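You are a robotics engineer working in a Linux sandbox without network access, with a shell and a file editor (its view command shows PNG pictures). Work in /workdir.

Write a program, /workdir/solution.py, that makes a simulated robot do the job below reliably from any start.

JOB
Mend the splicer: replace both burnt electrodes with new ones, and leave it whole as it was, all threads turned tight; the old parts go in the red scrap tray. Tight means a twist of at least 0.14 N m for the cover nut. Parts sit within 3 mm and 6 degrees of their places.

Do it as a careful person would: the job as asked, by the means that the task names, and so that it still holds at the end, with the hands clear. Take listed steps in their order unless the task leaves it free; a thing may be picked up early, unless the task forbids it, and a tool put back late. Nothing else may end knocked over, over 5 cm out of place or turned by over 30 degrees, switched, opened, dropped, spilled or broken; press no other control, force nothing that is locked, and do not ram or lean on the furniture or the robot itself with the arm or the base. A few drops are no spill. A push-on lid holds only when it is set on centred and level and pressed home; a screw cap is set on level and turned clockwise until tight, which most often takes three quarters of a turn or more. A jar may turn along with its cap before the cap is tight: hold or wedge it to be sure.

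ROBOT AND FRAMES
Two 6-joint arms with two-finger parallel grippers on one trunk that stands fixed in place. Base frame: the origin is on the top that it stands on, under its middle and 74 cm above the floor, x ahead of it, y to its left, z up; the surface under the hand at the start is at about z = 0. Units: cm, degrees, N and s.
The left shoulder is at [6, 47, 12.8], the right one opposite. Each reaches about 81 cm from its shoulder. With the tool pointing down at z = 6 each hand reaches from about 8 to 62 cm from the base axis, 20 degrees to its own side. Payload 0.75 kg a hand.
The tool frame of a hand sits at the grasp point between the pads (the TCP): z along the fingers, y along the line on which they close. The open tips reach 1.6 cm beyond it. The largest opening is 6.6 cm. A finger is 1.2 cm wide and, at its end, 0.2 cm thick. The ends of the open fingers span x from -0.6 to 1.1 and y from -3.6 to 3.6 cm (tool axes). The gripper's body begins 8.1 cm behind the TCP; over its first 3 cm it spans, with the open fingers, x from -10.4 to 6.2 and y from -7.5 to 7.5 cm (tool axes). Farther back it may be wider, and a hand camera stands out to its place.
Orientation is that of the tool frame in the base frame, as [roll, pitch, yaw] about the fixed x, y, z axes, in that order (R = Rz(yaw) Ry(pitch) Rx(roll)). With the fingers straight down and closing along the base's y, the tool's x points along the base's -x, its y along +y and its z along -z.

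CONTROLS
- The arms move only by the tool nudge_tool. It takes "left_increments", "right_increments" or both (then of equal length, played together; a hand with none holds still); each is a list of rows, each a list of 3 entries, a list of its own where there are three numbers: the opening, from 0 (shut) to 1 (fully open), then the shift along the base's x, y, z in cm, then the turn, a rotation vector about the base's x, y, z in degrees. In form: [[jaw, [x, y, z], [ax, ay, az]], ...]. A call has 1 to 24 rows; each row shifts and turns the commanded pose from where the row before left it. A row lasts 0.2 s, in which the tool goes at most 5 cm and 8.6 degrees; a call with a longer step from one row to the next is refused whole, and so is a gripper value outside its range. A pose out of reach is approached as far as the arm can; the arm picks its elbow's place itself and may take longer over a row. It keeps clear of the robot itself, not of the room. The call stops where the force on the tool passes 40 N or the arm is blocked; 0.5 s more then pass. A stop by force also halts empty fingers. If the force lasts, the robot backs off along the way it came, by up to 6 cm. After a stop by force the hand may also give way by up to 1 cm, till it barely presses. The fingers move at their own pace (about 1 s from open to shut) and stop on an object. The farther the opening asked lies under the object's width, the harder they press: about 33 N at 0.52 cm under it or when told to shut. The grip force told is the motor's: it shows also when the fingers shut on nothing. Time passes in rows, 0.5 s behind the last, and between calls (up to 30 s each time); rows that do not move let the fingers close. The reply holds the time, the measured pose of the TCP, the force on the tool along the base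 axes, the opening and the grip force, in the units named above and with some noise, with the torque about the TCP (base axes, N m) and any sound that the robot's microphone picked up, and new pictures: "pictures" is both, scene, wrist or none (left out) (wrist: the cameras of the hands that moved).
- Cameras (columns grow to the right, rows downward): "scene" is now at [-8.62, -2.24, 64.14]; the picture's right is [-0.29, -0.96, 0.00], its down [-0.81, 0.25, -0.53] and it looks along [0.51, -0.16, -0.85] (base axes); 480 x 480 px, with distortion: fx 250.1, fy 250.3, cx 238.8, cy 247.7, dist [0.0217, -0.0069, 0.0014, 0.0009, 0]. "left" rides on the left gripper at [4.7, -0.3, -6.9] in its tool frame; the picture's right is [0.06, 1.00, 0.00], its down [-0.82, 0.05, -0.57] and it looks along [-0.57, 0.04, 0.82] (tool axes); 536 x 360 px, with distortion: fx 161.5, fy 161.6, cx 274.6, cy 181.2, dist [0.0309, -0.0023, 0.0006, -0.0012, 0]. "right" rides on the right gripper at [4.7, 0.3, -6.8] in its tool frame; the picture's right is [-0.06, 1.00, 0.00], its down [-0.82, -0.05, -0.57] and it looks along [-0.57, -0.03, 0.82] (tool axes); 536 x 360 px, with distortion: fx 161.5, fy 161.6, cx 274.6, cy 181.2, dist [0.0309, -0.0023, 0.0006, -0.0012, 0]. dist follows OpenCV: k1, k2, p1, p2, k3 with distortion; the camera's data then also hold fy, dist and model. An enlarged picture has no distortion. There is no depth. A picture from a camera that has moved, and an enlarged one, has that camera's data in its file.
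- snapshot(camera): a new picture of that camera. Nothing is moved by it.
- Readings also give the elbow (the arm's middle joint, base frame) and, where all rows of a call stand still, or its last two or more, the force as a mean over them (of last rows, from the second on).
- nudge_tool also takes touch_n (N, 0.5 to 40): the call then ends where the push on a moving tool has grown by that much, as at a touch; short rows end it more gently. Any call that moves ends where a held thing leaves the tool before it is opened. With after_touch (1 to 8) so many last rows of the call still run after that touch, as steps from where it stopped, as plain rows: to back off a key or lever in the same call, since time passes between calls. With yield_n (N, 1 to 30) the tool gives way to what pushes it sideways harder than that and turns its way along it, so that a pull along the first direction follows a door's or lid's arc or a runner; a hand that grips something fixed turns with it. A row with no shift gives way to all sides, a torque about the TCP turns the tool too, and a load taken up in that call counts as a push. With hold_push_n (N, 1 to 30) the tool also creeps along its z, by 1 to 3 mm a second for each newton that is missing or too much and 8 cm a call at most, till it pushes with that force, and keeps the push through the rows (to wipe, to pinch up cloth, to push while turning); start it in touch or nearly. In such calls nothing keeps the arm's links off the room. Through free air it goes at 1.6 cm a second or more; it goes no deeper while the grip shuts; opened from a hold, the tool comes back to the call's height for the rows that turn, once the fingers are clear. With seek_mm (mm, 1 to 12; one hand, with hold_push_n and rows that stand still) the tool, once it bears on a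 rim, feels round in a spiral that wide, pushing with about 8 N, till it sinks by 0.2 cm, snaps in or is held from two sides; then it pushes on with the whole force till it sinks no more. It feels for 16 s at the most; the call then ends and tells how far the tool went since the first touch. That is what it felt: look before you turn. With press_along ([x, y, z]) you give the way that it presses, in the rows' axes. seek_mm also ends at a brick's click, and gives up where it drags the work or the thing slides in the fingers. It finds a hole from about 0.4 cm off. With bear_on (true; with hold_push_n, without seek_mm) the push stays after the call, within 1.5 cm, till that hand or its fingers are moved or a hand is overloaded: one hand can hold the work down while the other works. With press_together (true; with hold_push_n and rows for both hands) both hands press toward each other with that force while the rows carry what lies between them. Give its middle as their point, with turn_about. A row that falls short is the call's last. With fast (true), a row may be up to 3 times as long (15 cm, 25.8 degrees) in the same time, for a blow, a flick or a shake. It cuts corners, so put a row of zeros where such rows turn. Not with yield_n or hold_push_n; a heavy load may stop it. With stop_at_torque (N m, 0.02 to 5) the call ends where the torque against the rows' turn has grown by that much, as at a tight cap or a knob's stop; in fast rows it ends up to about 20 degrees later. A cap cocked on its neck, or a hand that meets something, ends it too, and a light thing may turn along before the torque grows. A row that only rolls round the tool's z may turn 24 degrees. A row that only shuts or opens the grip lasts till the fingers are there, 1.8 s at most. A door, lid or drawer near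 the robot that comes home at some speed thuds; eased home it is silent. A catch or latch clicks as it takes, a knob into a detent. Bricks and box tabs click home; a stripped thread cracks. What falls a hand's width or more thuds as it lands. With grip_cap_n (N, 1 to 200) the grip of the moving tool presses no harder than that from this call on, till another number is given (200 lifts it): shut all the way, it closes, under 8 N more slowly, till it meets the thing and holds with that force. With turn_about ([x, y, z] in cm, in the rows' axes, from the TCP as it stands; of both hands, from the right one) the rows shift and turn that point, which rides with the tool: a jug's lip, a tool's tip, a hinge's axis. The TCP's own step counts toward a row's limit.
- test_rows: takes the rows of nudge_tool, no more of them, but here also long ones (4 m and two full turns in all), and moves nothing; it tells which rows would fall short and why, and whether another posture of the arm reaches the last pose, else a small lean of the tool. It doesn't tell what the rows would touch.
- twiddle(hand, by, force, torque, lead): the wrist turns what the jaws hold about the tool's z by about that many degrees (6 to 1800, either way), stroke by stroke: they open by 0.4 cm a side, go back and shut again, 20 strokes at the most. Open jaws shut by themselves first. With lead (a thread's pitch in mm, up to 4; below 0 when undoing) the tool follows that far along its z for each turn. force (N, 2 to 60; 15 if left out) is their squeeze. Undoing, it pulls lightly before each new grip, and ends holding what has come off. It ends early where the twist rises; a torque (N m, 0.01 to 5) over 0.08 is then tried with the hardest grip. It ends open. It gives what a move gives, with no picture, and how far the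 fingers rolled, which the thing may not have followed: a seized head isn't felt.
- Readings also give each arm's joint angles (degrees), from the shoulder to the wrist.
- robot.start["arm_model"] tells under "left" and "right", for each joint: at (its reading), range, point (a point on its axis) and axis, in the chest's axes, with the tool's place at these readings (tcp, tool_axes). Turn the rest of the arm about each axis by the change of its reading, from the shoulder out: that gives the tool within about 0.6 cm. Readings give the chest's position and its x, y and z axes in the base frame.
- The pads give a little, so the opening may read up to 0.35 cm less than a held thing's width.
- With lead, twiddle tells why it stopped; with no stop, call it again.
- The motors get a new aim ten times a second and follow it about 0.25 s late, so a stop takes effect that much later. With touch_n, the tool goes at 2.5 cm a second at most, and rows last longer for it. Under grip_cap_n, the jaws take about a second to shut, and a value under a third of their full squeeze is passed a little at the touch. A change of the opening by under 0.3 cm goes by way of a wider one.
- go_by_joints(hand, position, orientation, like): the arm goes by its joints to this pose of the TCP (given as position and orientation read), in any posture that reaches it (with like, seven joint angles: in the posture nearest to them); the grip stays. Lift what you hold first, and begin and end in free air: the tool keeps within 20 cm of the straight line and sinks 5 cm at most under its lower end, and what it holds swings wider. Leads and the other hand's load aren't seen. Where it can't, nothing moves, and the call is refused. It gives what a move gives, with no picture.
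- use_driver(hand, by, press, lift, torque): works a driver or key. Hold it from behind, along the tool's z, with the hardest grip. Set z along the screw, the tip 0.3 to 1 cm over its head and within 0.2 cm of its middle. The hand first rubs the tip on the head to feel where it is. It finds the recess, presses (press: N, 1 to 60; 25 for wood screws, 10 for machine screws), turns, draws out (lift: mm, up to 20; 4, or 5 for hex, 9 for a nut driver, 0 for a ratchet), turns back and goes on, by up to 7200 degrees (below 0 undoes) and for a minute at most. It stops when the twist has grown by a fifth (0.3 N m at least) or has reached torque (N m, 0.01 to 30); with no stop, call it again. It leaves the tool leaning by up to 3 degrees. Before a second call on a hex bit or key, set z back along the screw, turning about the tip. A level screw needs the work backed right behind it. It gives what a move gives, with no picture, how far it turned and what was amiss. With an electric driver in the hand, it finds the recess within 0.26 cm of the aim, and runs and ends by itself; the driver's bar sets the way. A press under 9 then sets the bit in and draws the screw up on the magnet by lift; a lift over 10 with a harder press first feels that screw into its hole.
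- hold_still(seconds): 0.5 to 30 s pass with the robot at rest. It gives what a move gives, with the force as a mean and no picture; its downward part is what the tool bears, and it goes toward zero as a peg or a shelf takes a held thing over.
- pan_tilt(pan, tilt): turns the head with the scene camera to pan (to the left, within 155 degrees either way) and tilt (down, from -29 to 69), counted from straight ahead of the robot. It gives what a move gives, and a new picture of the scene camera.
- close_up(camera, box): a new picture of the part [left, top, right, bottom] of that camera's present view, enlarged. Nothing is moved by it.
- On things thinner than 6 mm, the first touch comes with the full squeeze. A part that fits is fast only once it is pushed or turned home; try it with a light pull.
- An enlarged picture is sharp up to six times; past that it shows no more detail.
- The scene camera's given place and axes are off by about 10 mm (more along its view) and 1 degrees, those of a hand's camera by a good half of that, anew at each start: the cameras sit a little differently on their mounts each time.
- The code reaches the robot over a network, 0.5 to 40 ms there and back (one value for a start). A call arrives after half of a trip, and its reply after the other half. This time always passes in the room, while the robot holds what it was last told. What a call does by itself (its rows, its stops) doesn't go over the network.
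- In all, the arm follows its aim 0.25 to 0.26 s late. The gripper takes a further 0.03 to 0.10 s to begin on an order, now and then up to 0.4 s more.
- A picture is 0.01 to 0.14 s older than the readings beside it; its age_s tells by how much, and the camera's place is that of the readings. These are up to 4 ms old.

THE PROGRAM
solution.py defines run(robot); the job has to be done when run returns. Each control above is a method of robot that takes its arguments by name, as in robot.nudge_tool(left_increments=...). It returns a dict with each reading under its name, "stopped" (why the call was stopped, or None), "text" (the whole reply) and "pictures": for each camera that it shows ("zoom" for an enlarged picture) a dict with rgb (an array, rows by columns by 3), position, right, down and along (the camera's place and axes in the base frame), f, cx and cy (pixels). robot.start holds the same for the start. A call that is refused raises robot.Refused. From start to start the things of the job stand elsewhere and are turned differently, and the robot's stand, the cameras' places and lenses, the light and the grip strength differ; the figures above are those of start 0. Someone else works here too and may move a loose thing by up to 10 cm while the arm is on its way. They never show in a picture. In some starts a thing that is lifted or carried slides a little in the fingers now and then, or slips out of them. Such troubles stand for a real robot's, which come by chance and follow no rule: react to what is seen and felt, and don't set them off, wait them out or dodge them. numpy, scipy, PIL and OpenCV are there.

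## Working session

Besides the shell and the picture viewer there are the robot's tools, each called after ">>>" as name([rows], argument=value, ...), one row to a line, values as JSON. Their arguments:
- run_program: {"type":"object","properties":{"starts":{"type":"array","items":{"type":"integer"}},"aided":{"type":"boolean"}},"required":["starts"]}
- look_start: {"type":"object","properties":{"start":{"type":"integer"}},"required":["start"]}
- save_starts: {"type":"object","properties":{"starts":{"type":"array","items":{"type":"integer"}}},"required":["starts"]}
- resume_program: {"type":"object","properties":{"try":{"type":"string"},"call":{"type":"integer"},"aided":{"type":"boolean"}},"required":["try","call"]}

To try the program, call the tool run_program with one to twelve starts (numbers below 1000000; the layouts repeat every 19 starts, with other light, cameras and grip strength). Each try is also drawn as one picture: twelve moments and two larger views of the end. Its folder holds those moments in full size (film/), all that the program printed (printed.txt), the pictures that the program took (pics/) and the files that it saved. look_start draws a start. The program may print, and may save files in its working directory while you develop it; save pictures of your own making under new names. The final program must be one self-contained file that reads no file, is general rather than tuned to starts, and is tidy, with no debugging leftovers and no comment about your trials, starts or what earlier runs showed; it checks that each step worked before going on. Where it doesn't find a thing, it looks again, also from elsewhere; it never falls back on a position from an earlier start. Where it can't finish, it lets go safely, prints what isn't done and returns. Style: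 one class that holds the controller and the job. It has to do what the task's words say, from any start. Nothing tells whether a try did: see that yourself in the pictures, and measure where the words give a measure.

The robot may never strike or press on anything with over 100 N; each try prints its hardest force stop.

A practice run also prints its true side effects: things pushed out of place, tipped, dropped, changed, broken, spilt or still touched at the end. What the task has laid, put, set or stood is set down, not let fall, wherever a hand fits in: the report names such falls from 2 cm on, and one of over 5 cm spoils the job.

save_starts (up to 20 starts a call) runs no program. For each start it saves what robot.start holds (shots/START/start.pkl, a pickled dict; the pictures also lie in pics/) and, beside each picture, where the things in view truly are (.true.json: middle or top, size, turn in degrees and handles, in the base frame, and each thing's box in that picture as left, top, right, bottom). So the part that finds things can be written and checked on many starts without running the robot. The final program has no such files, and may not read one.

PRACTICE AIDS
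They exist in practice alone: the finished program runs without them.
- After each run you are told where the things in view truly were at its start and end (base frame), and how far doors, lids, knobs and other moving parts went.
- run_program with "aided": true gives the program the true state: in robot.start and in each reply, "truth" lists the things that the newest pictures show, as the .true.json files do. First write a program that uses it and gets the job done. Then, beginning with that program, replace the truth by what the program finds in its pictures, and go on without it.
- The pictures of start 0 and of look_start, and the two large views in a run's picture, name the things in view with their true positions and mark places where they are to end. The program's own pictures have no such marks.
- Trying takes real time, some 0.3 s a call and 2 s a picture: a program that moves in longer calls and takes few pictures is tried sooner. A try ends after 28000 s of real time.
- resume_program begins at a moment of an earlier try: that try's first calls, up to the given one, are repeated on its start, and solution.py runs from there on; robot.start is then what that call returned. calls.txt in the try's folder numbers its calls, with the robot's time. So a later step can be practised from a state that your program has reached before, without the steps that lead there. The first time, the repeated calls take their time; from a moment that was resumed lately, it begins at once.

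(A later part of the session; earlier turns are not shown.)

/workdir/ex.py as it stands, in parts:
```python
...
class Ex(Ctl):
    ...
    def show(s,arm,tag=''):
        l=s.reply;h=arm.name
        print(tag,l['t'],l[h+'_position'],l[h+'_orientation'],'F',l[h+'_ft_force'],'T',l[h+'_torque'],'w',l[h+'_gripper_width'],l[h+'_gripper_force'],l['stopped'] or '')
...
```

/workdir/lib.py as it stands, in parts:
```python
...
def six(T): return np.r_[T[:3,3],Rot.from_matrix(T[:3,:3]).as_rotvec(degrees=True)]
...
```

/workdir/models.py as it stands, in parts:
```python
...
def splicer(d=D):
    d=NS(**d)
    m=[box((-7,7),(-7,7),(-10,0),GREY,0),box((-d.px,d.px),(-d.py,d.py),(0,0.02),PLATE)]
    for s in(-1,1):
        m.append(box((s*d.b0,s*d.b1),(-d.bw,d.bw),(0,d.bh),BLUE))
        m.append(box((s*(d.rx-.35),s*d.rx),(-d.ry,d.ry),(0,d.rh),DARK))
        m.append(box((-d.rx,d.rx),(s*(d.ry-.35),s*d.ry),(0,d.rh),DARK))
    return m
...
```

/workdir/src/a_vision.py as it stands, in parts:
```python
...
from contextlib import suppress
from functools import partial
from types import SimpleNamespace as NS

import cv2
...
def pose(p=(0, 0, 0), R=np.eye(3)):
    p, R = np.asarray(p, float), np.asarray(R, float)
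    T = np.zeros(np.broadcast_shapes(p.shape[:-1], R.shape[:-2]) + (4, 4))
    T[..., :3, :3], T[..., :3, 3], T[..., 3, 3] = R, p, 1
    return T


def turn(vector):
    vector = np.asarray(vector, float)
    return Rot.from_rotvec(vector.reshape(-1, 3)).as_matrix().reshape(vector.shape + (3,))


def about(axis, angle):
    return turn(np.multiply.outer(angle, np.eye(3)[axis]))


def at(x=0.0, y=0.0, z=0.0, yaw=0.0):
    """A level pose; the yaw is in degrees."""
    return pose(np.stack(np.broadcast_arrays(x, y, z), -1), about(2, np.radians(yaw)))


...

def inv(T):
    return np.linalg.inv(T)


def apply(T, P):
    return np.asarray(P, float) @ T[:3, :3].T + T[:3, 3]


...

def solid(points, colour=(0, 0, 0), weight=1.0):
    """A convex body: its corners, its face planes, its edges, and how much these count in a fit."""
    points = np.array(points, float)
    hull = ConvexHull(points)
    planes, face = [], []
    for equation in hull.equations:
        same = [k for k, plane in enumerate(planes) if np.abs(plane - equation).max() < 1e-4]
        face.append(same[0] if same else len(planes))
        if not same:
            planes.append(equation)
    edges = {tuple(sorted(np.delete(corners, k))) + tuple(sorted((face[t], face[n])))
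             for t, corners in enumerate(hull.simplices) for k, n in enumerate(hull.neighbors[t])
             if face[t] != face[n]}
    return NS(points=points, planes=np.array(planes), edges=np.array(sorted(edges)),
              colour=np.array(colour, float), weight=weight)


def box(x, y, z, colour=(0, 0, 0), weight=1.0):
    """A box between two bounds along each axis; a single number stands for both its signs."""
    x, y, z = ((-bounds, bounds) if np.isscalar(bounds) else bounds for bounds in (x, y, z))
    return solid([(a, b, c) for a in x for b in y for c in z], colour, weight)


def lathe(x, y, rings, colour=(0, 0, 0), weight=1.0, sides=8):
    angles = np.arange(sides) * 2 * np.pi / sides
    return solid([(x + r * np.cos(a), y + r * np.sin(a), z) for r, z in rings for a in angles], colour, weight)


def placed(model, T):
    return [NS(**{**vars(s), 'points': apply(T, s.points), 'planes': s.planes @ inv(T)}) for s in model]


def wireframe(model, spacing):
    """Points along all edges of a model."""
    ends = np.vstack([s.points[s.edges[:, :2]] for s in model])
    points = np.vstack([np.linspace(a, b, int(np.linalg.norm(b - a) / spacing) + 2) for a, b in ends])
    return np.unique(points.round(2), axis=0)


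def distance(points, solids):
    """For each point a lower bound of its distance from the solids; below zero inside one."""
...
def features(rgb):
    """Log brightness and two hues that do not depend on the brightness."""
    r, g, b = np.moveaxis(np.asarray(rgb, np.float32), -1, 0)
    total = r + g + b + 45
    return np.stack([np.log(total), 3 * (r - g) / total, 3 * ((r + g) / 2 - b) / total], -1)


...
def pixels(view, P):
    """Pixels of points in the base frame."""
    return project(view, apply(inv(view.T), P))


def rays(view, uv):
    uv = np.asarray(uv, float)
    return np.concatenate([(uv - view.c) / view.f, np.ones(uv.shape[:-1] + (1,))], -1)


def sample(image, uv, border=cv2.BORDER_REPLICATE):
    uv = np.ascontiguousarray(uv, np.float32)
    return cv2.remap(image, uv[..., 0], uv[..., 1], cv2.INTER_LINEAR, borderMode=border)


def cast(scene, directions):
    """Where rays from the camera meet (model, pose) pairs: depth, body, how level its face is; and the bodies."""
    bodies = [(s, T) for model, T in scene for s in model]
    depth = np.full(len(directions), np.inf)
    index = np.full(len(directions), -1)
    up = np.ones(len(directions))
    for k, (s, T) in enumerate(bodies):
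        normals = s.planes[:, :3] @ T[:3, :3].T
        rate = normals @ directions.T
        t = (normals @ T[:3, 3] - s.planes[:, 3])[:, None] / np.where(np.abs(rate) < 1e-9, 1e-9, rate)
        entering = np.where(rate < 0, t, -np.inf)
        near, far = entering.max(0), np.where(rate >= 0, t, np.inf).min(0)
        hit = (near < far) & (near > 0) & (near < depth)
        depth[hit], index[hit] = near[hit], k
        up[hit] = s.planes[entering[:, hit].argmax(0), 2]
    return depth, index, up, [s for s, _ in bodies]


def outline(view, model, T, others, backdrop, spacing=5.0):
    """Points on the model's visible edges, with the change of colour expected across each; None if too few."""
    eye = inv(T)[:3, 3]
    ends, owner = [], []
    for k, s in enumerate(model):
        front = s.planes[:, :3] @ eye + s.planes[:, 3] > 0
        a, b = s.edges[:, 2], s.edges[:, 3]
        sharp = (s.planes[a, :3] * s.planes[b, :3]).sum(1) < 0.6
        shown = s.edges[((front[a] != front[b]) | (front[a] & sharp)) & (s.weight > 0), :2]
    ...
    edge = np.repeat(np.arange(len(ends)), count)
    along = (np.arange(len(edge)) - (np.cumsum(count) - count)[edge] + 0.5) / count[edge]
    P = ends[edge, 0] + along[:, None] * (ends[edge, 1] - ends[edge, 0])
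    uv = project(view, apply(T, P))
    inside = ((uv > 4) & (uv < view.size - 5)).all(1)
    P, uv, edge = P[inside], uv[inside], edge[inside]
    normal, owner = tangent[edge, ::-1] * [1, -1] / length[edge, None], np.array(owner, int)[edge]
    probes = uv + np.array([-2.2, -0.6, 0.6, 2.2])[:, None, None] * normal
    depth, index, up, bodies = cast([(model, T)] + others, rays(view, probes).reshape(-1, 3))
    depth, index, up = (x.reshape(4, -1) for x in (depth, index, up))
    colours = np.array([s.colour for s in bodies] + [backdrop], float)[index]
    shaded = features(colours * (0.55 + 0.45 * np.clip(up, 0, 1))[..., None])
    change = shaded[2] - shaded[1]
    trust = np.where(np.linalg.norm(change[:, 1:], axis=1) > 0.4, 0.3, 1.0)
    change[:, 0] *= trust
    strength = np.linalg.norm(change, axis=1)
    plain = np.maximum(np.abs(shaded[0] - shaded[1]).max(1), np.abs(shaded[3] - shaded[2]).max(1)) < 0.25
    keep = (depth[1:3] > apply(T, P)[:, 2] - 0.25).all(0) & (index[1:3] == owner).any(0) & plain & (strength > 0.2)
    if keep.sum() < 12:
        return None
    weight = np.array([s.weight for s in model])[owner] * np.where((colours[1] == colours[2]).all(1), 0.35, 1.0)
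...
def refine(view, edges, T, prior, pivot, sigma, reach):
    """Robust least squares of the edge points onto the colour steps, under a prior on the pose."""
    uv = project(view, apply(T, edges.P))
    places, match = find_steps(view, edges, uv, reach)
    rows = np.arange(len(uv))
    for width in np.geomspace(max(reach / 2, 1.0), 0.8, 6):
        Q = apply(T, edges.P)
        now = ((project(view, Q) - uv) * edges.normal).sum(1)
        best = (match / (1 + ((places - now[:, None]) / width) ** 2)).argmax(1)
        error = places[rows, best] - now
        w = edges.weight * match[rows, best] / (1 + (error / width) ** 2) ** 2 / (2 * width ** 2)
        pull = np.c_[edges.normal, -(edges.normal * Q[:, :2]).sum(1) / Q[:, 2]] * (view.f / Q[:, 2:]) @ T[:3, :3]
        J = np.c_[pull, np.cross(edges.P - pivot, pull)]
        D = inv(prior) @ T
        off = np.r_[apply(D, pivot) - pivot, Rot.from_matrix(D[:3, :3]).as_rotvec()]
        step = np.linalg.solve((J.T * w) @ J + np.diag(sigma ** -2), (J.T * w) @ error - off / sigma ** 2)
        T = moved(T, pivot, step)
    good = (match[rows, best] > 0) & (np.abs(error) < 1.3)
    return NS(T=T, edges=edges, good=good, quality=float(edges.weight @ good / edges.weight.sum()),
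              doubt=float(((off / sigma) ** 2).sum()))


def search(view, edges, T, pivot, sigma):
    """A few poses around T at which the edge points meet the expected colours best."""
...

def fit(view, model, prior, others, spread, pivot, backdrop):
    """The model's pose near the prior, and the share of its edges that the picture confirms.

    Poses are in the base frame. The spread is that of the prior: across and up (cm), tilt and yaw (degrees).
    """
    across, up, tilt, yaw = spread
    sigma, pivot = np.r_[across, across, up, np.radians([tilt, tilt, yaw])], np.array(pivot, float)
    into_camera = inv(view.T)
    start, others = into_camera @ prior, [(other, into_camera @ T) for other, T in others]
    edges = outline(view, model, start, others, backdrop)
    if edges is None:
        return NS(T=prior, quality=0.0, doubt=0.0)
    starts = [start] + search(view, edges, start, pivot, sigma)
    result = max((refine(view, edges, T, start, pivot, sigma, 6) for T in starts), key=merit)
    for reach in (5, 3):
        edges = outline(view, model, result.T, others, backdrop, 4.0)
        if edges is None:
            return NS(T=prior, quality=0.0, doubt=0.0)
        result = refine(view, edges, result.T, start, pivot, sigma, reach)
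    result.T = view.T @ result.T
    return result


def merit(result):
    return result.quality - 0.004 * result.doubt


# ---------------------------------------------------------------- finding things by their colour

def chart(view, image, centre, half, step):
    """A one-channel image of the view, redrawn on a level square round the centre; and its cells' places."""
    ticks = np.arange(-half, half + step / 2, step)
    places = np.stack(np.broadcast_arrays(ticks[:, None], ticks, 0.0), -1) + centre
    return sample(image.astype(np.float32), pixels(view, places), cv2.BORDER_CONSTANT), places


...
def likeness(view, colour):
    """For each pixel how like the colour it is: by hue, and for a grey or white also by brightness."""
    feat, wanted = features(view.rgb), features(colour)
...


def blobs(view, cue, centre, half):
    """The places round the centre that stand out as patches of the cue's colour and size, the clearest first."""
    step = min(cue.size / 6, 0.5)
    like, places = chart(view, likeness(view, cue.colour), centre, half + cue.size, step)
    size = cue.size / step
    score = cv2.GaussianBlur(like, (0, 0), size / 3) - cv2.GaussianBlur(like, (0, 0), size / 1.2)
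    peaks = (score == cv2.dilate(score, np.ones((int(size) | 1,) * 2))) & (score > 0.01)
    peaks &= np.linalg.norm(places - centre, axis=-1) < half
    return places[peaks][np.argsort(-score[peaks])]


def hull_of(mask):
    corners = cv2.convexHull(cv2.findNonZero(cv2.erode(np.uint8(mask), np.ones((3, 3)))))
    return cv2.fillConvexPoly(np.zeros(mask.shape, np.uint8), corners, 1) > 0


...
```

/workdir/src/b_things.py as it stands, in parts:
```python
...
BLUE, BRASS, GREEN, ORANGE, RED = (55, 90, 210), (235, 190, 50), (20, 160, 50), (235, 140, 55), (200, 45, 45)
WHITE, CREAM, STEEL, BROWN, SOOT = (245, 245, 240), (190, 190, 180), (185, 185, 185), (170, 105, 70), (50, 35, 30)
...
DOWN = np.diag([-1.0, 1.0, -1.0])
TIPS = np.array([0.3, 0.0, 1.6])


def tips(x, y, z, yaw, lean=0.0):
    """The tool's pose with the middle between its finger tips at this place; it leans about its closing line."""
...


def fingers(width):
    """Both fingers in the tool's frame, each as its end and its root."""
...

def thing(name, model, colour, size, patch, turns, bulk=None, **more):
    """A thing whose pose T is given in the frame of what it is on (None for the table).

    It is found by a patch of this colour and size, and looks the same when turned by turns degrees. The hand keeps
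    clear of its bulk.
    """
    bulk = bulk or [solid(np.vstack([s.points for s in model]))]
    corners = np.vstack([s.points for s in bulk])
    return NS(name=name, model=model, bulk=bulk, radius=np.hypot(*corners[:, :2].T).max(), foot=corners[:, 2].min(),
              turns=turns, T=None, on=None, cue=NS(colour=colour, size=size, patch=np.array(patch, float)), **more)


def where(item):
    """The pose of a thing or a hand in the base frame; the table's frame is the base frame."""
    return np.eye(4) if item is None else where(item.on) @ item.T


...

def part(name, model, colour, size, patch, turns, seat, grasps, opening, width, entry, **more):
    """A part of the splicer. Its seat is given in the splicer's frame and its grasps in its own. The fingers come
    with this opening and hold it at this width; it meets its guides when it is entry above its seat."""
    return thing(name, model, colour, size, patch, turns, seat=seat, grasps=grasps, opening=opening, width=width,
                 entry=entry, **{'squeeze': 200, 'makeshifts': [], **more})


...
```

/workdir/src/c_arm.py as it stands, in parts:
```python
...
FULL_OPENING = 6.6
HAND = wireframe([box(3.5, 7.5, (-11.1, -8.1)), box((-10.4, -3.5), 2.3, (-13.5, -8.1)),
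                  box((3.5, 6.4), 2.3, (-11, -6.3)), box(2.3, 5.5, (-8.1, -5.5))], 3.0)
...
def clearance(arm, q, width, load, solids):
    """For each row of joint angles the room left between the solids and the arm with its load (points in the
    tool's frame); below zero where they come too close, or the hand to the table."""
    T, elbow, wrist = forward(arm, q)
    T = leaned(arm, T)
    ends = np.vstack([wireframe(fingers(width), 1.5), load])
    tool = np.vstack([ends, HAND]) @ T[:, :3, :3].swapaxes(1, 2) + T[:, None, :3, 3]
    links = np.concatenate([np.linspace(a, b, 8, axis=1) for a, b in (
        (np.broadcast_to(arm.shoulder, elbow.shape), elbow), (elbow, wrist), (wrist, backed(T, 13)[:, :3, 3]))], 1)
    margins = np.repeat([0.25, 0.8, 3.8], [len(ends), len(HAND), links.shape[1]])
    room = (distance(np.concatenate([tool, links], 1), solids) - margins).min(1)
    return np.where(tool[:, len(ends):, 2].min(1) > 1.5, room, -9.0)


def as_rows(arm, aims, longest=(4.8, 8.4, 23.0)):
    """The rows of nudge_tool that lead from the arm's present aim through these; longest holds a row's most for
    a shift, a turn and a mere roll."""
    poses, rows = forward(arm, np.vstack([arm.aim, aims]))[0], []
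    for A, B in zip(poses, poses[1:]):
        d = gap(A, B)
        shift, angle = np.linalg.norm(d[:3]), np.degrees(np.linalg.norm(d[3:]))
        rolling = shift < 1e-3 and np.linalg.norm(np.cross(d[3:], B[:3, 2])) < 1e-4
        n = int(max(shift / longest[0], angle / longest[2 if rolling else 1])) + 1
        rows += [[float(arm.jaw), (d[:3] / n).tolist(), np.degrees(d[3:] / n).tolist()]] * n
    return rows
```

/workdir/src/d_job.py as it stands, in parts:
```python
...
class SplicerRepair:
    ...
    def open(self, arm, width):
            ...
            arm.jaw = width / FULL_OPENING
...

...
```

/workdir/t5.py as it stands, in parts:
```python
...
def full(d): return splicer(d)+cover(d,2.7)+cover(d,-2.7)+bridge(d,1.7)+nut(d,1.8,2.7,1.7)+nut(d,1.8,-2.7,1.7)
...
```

View /workdir/pics/m16.png

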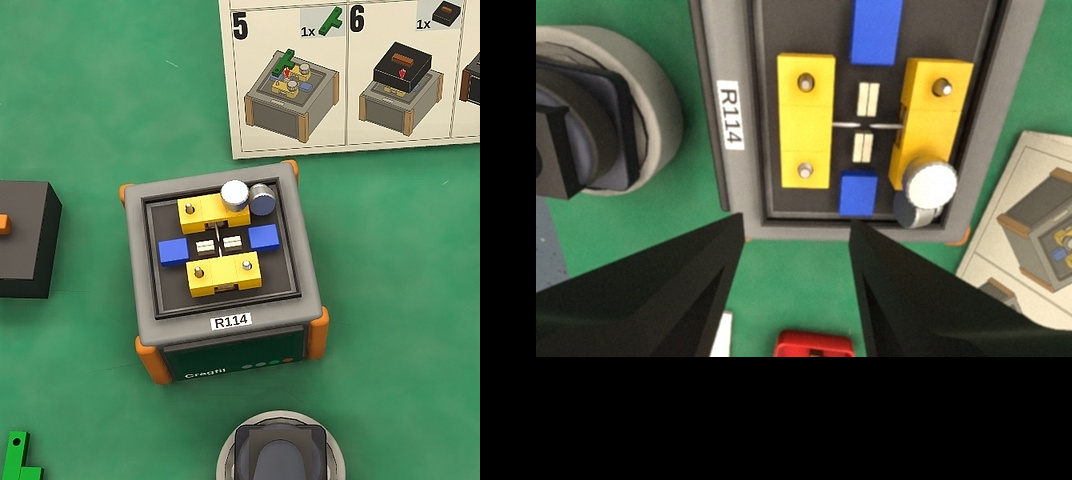

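```bash
cd /workdir; cp -r src src_v1; python3 - <<'EOF'
def rep(a,b):
    global s
    assert s.count(a)==1,(a,s.count(a))
    s=s.replace(a,b)
def between(a,b,new):
    global s
    i=s.index(a); j=s.index(b,i) if b else len(s); s=s[:i]+new+s[j:]
# ---------------------------------------------------------------- vision
p='src/a_vision.py'; s=open(p).read()
rep('''def inv(T):''','''def angle(A, B):
    """The angle in degrees between two directions."""
    return float(np.degrees(np.arccos(np.clip(np.dot(A, B), -1, 1))))


def inv(T):''')
rep('''def about(axis, angle):
    return turn(np.multiply.outer(angle, np.eye(3)[axis]))''','''def about(axis, radians):
    return turn(np.multiply.outer(radians, np.eye(3)[axis]))''')
rep('''def solid(points, colour=(0, 0, 0), weight=1.0):
    """A convex body: its corners, its face planes, its edges, and how much these count in a fit."""''','''def solid(points, colour=(0, 0, 0), weight=1.0, shade=0.55):
    """A convex body: its corners, its face planes, its edges, how much these count in a fit, and the share of its
    colour that upright faces show."""''')
rep("colour=np.array(colour, float), weight=weight)","colour=np.array(colour, float), weight=weight, shade=shade)")
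rep("def lathe(x, y, rings, colour=(0, 0, 0), weight=1.0, sides=8):","def lathe(x, y, rings, colour=(0, 0, 0), weight=1.0, sides=8, shade=0.55):")
rep("    return solid([(x + r * np.cos(a), y + r * np.sin(a), z) for r, z in rings for a in angles], colour, weight)","    return solid([(x + r * np.cos(a), y + r * np.sin(a), z) for r, z in rings for a in angles], colour, weight, shade)")
between('def cast(','def outline(','''def cast(scene, directions, backdrop=(0, 0, 0)):
    """Where rays from the camera meet (model, pose) pairs: the depth, the body, its colour, and how it looks there.
    The z axis of each model points up."""
    bodies = [(s, T) for model, T in scene for s in model]
    depth = np.full(len(directions), np.inf)
    index = np.full(len(directions), -1)
    light = np.ones(len(directions))
    for k, (s, T) in enumerate(bodies):
        normals = s.planes[:, :3] @ T[:3, :3].T
        rate = normals @ directions.T
        t = (normals @ T[:3, 3] - s.planes[:, 3])[:, None] / np.where(np.abs(rate) < 1e-9, 1e-9, rate)
        entering = np.where(rate < 0, t, -np.inf)
        near, far = entering.max(0), np.where(rate >= 0, t, np.inf).min(0)
        hit = (near < far) & (near > 0) & (near < depth)
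        depth[hit], index[hit] = near[hit], k
        light[hit] = s.shade + (1 - s.shade) * s.planes[entering[:, hit].argmax(0), 2].clip(0)
    colours = np.array([s.colour for s, _ in bodies] + [backdrop], float)[index]
    return depth, index, colours, features(colours * light[:, None])


''')
rep('''    depth, index, up, bodies = cast([(model, T)] + others, rays(view, probes).reshape(-1, 3))
    depth, index, up = (x.reshape(4, -1) for x in (depth, index, up))
    colours = np.array([s.colour for s in bodies] + [backdrop], float)[index]
    shaded = features(colours * (0.55 + 0.45 * np.clip(up, 0, 1))[..., None])
''','''    depth, index, colours, shaded = (x.reshape(4, len(P), *x.shape[1:]) for x in cast(
        [(model, T)] + others, rays(view, probes).reshape(-1, 3), backdrop))
''')
rep("    return NS(T=T, edges=edges, good=good, quality=float(edges.weight @ good / edges.weight.sum()),\n              doubt=","    return NS(T=T, edges=edges, good=good, support=float(edges.weight @ good), quality=float(edges.weight @ good / edges.weight.sum()),\n              doubt=")
between('def fit(','def merit(','''def fit(view, model, prior, others, spread, pivot, backdrop):
    """The model's pose near the prior, how many of its edge points the picture confirms, and what share of them.

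    The others are solids in the base frame. The spread is that of the prior: across and up (cm), tilt and yaw
    (degrees).
    """
    across, up, tilt, yaw = spread
    sigma = np.r_[across, across, up, np.radians([tilt, tilt, yaw])]
    turned, into_camera = pose(R=prior[:3, :3]), inv(view.T)
    model, pivot = placed(model, turned), apply(turned, pivot)
    start, others = into_camera @ pose(prior[:3, 3]), [(others, into_camera)]
    unseen = NS(T=prior, support=0.0, quality=0.0, doubt=0.0)
    edges = outline(view, model, start, others, backdrop)
    if edges is None:
        return unseen
    starts = [start] + search(view, edges, start, pivot, sigma)
    result = max((refine(view, edges, T, start, pivot, sigma, 6) for T in starts), key=merit)
    for reach in (5, 3):
        edges = outline(view, model, result.T, others, backdrop, 4.0)
        if edges is None:
            return unseen
        result = refine(view, edges, result.T, start, pivot, sigma, reach)
    result.T = view.T @ result.T @ turned
    result.turned = turned
    return result


''')
between('def blobs(','def hull_of(','''def blobs(view, cue, centre, half, known=()):
    """The places round the centre that stand out as patches of the cue's colour and size, the clearest first.
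    Known solids that look as they should do not count."""
    step = min(cue.size / 6, 0.5)
    like, places = chart(view, likeness(view, cue.colour), centre, half + cue.size, step)
    if known:
        uv = pixels(view, places)
        depth, _, _, expected = cast([(known, inv(view.T))], rays(view, uv).reshape(-1, 3))
        change = sample(features(view.rgb), uv).reshape(-1, 3) - expected
        change[:, 0] -= np.median(change[np.isfinite(depth), 0]) if np.isfinite(depth).any() else 0
        like *= (np.linalg.norm(change, axis=1).clip(0, 1) * np.isfinite(depth)).reshape(like.shape)
    size = cue.size / step
    score = cv2.GaussianBlur(like, (0, 0), size / 3) - cv2.GaussianBlur(like, (0, 0), size / 1.2)
    peaks = (score == cv2.dilate(score, np.ones((int(size) | 1,) * 2))) & (score > 0.01)
    peaks &= np.linalg.norm(places - centre, axis=-1) < half
    return places[peaks][np.argsort(-score[peaks])]


''')
open(p,'w').write(s)
# ---------------------------------------------------------------- things
p='src/b_things.py'; s=open(p).read()
between('def thing(','def where(','''def thing(name, model, colour, size, patch, turns, bulk=None, **more):
    """A thing whose pose T is given in the frame of what it is on (None for the table).

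    It is found by a patch of this colour and size, and looks the same when turned by turns degrees. The hand keeps
    clear of its bulk. Its rests are the ways in which it can lie, the upright one first.
    """
    corners = np.vstack([s.points for s in model])
    bulk = bulk or [solid(corners)]
    return NS(**{'rests': [np.eye(3)], 'seat': None, **more}, name=name, model=model, bulk=bulk, corners=corners,
              radius=max(np.hypot(*s.points[:, :2].T).max() for s in bulk), turns=turns, T=None, on=None,
              cue=NS(colour=colour, size=size, patch=np.array(patch, float)))


''')
between('def part(',None,'''def grasp(T, width, opening, held=None, cost=0.0):
    """The tool's pose in a part's frame: T as the fingers come with this opening, and held once they have shut on
    this width. Only a makeshift costs anything."""
    return NS(T=T, held=T if held is None else held, width=width, opening=opening, cost=cost)


def part(name, model, colour, size, patch, turns, seat, entry, grasps, holds, tipped, squeeze=200, bulk=None):
    """A part of the splicer. Its seat is given in the splicer's frame; it meets its guides when it is entry above
    that. Holds are the places where the fingers can take it however it lies, each as a point, the axis along which
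    they close and the width. Tipped lists the axes and angles by which it may have fallen over."""
    return thing(name, model, colour, size, patch, turns, bulk, seat=seat, entry=entry, grasps=grasps, holds=holds,
                 rests=[np.eye(3)] + [about(axis, np.radians(by)) for axis, by in tipped], squeeze=squeeze)


def make_hood():
    model = [box(5.2, 4.8, (0, 4.5), (85, 85, 85), 0.5), box(2.52, 0.7, (4.5, 5.75), ORANGE)]
    return part('wind hood', model, ORANGE, 2.6, (0, 0, 5.75), 180, at(), 0.6,
                [grasp(tips(0, 0, 4.68, yaw), 1.4, 3.4) for yaw in (0, 180)], [((0, 0, 5.0), 1, 1.4)], [], bulk=model)


def make_bridge():
    model = [box((-2.5, -1.1), 3.6, (0, 0.95), GREEN), box((-1.1, 0.58), 0.7, (0.2, 0.95), GREEN)]
    return part('mirror bridge', model, GREEN, 3.0, (-1.4, 0, 0.95), 360, at(z=1.7), 0.9,
                [grasp(tips(-0.96, 0, 0.18, yaw), 3.08, 4.2) for yaw in (90, -90)],
                [((-0.96, 0, 0.45), 0, 3.08), ((-0.3, 0, 0.55), 1, 1.4), ((-1.1, 0, 0.47), 2, 0.95)],
                [(1, 180), (1, -90)])


def make_nut(name, side):
    """A knurled head on a neck. It mirrors the room, so that it is bright only where it faces up."""
    model = [lathe(0, 0, rings, (level,) * 3, weight, 16, 0.3) for rings, level, weight in (
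        ([(1.06, 1.78), (1.06, 1.8)], 200, 1.0), ([(1.06, 0.8), (1.06, 1.78)], 199, NUT_SIDE),
        ([(0.75, 0), (0.75, 0.8)], 230, NUT_SIDE))]
    grasps = [grasp(at(yaw=yaw) @ tips(-TIPS[0], 0, 0.72, 0), 2.13, 3.3) for yaw in range(0, 360, 90)]
    return part(name, model, WHITE, 2.0, (0, 0, 1.8), 0, at(1.8, side * 2.7, 1.7), 0.55, grasps,
                [((0, 0, 1.2), 1, 2.13), ((0, 0, 0.9), 2, 1.8)], [(1, 180), (1, 90), (1, -67), (1, -90)],
                bulk=[lathe(0, 0, [(1.15, 0), (1.15, 1.8)])])


def make_cover(name, side):
    model = [box((s * 0.97, s * 2.68), 1.1, (0, 1.7), BRASS) for s in (-1, 1)] + [box(0.97, 1.1, (1.3, 1.7), BRASS)]
    holds = [((0, 0, 0.85), 0, 5.31)] + [((x, 0, 0.85), *across) for x in (-1.8, 1.8) for across in ((1, 2.2), (2, 1.7))]
    return part(name, model, BRASS, 3.2, (0, 0, 1.7), 180, at(0, side * 2.7, 0, 90 - 90 * side), 2.6,
                [grasp(tips(0, 0, 0.4, yaw), 5.31, 6.6) for yaw in (90, -90)], holds, [(0, 90), (0, 180), (0, -90)])


def make_electrode(name, side, block, needle):
    """A block with a needle toward its -y. In the splicer the fingers can only take it lengthwise, above the needle."""
    point = [(r * np.cos(a), y, 0.62 + r * np.sin(a))
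             for a in np.arange(6) * np.pi / 3 for r, y in ((0.09, -0.8), (0.09, -2.05), (0.04, -2.4))]
    model = [box(0.6, 0.8, (0, 1.2), block), solid(point, needle)]
    return part(name, model, block, 1.5, (0, 0, 1.2), 360, at(0, side * 2.7, 0, 90 - 90 * side), 0.6,
                [grasp(tips(0, 0, 0.85, yaw), 1.6, 2.3) for yaw in (0, 180)],
                [((0, 0, 0.6), axis, width) for axis, width in enumerate((1.2, 1.6, 1.2))], [(0, -90)], 20, model)


def standing(item, R):
    """The pose in which a thing, turned by R, stands on the ground at the origin."""
    return pose((0, 0, -(item.corners @ R[2]).min()), R)


def steadied(item, T):
    """A pose with its slight tilt taken out, if it is that near to one of the thing's rests."""
    up = min((rest[2] for rest in item.rests), key=lambda up: angle(up, T[2, :3]))
    if angle(up, T[2, :3]) > 5:
        return T
    return pose(T[:3, 3], turn(np.cross(T[:3, :3] @ up, [0, 0, 1])) @ T[:3, :3])


def upright(T):
    return angle(T[:3, 2], (0, 0, 1)) < 6


def stances(item, held):
    """The poses in which a hand that holds a part so can set it down, each with a cost that grows with how far from
    upright the part comes to rest, and with how far it must tip to get there."""
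    for rest in item.rests:
        across, closing, along = (rest @ held[:3, :3])[2]
        lean = np.degrees(np.arctan2(across, -along))
        excess = lean - np.clip(lean, *LEANS)
        if abs(closing) < 0.4 and abs(excess) < 25:
            R = rest @ turn(-np.radians(excess) * held[:3, 1])
            yield angle(rest[2], (0, 0, 1)) / 4 + abs(excess) / 8, standing(item, R)


def makeshifts(item, around):
    """Grasps for a part that lies askew, or where the hand has no room for a usual one; they keep the fingers clear
    of the part itself, of the solids around it and of the ground."""
    T, found = where(item), []
    own, ground = placed(item.model, T), apply(T, item.corners)[:, 2].min() if not around else 0.0
    points = wireframe(own + around, 0.3)
    points = points[np.linalg.norm(points - T[:3, 3], axis=1) < item.radius + 5]
    for middle, axis, width in item.holds:
        if abs(T[2, axis]) > 0.5:
            continue
        down = T[2, axis] * T[:3, axis] - [0, 0, 1]
        down /= np.linalg.norm(down)
        for askew, clear in product((0, -15, 15, -30, 30) if item.radius < 2.5 else (0,), (0.8, 1.5)):
            opening = min(width + clear + abs(askew) / 30, FULL_OPENING)
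            jaws = fingers(opening) + fingers(width + 0.5)
            jaw_points = wireframe(jaws, 0.5)
            for closing, lean, depth in product((T[:3, axis], -T[:3, axis]), (LEANS[0], -24, -12, 0, 12, 24, LEANS[1]),
                                                (0.3, 0.0, -0.3)):
                R = np.c_[np.cross(closing, down), closing, down] @ about(1, np.radians(-lean))
                held, come = (pose(apply(T, middle) + depth * down, turn(np.radians(by) * down) @ R) @ pose(-TIPS)
                              for by in (0, askew))
                ends = apply(come, jaw_points)
                room = min(distance(apply(inv(come), points), jaws[:4] if askew else jaws).min(),
                           distance(np.vstack([ends, apply(come, HAND)]), around).min(), ends[:, 2].min() - ground)
                if room > 0.08:
                    cost = 1 + abs(askew) / 8 + abs(lean) / 12 + 3 * (0.3 - depth) + 15 * max(0.4 - room, 0)
                    found.append(grasp(inv(T) @ come, width, opening, inv(T) @ held, cost))
    return found

''')
rep("TIPS = np.array([0.3, 0.0, 1.6])\n","TIPS = np.array([0.3, 0.0, 1.6])\nLEANS = (-40, 33)\nNUT_SIDE = 0.3\n")
open(p,'w').write(s)
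p='src/a_vision.py'; s=open(p).read()
rep("from functools import partial\n","from functools import partial\nfrom itertools import product\n")
open(p,'w').write(s)
p='src/c_arm.py'; s=open(p).read()
rep("[0.25, 0.8, 3.8]","[0.2, 0.6, 2.8]")
rep("shift, angle = np.linalg.norm(d[:3])","shift, turned = np.linalg.norm(d[:3])")
rep("longest[0], angle / longest","longest[0], turned / longest")
open(p,'w').write(s)
EOF
python3 - <<'EOF'
import os; os.chdir('/workdir')
exec(open('lib.py').read())
for lean in (-40,33):
    T=tips(0,0,.5,0,lean); a,c,l=T[2,:3]; print(lean,np.degrees(np.arctan2(a,-l)),apply(T,HAND)[:,2].min(), six(inv(tips(0,0,.5,0))@T))
EOF
```

```text
-40 -40.0 2.630746681552037 [  1.1    0.     0.18   0.   -40.     0.  ]
33 33.0 2.807466834409823 [-0.82  0.    0.42  0.   33.    0.  ]
```

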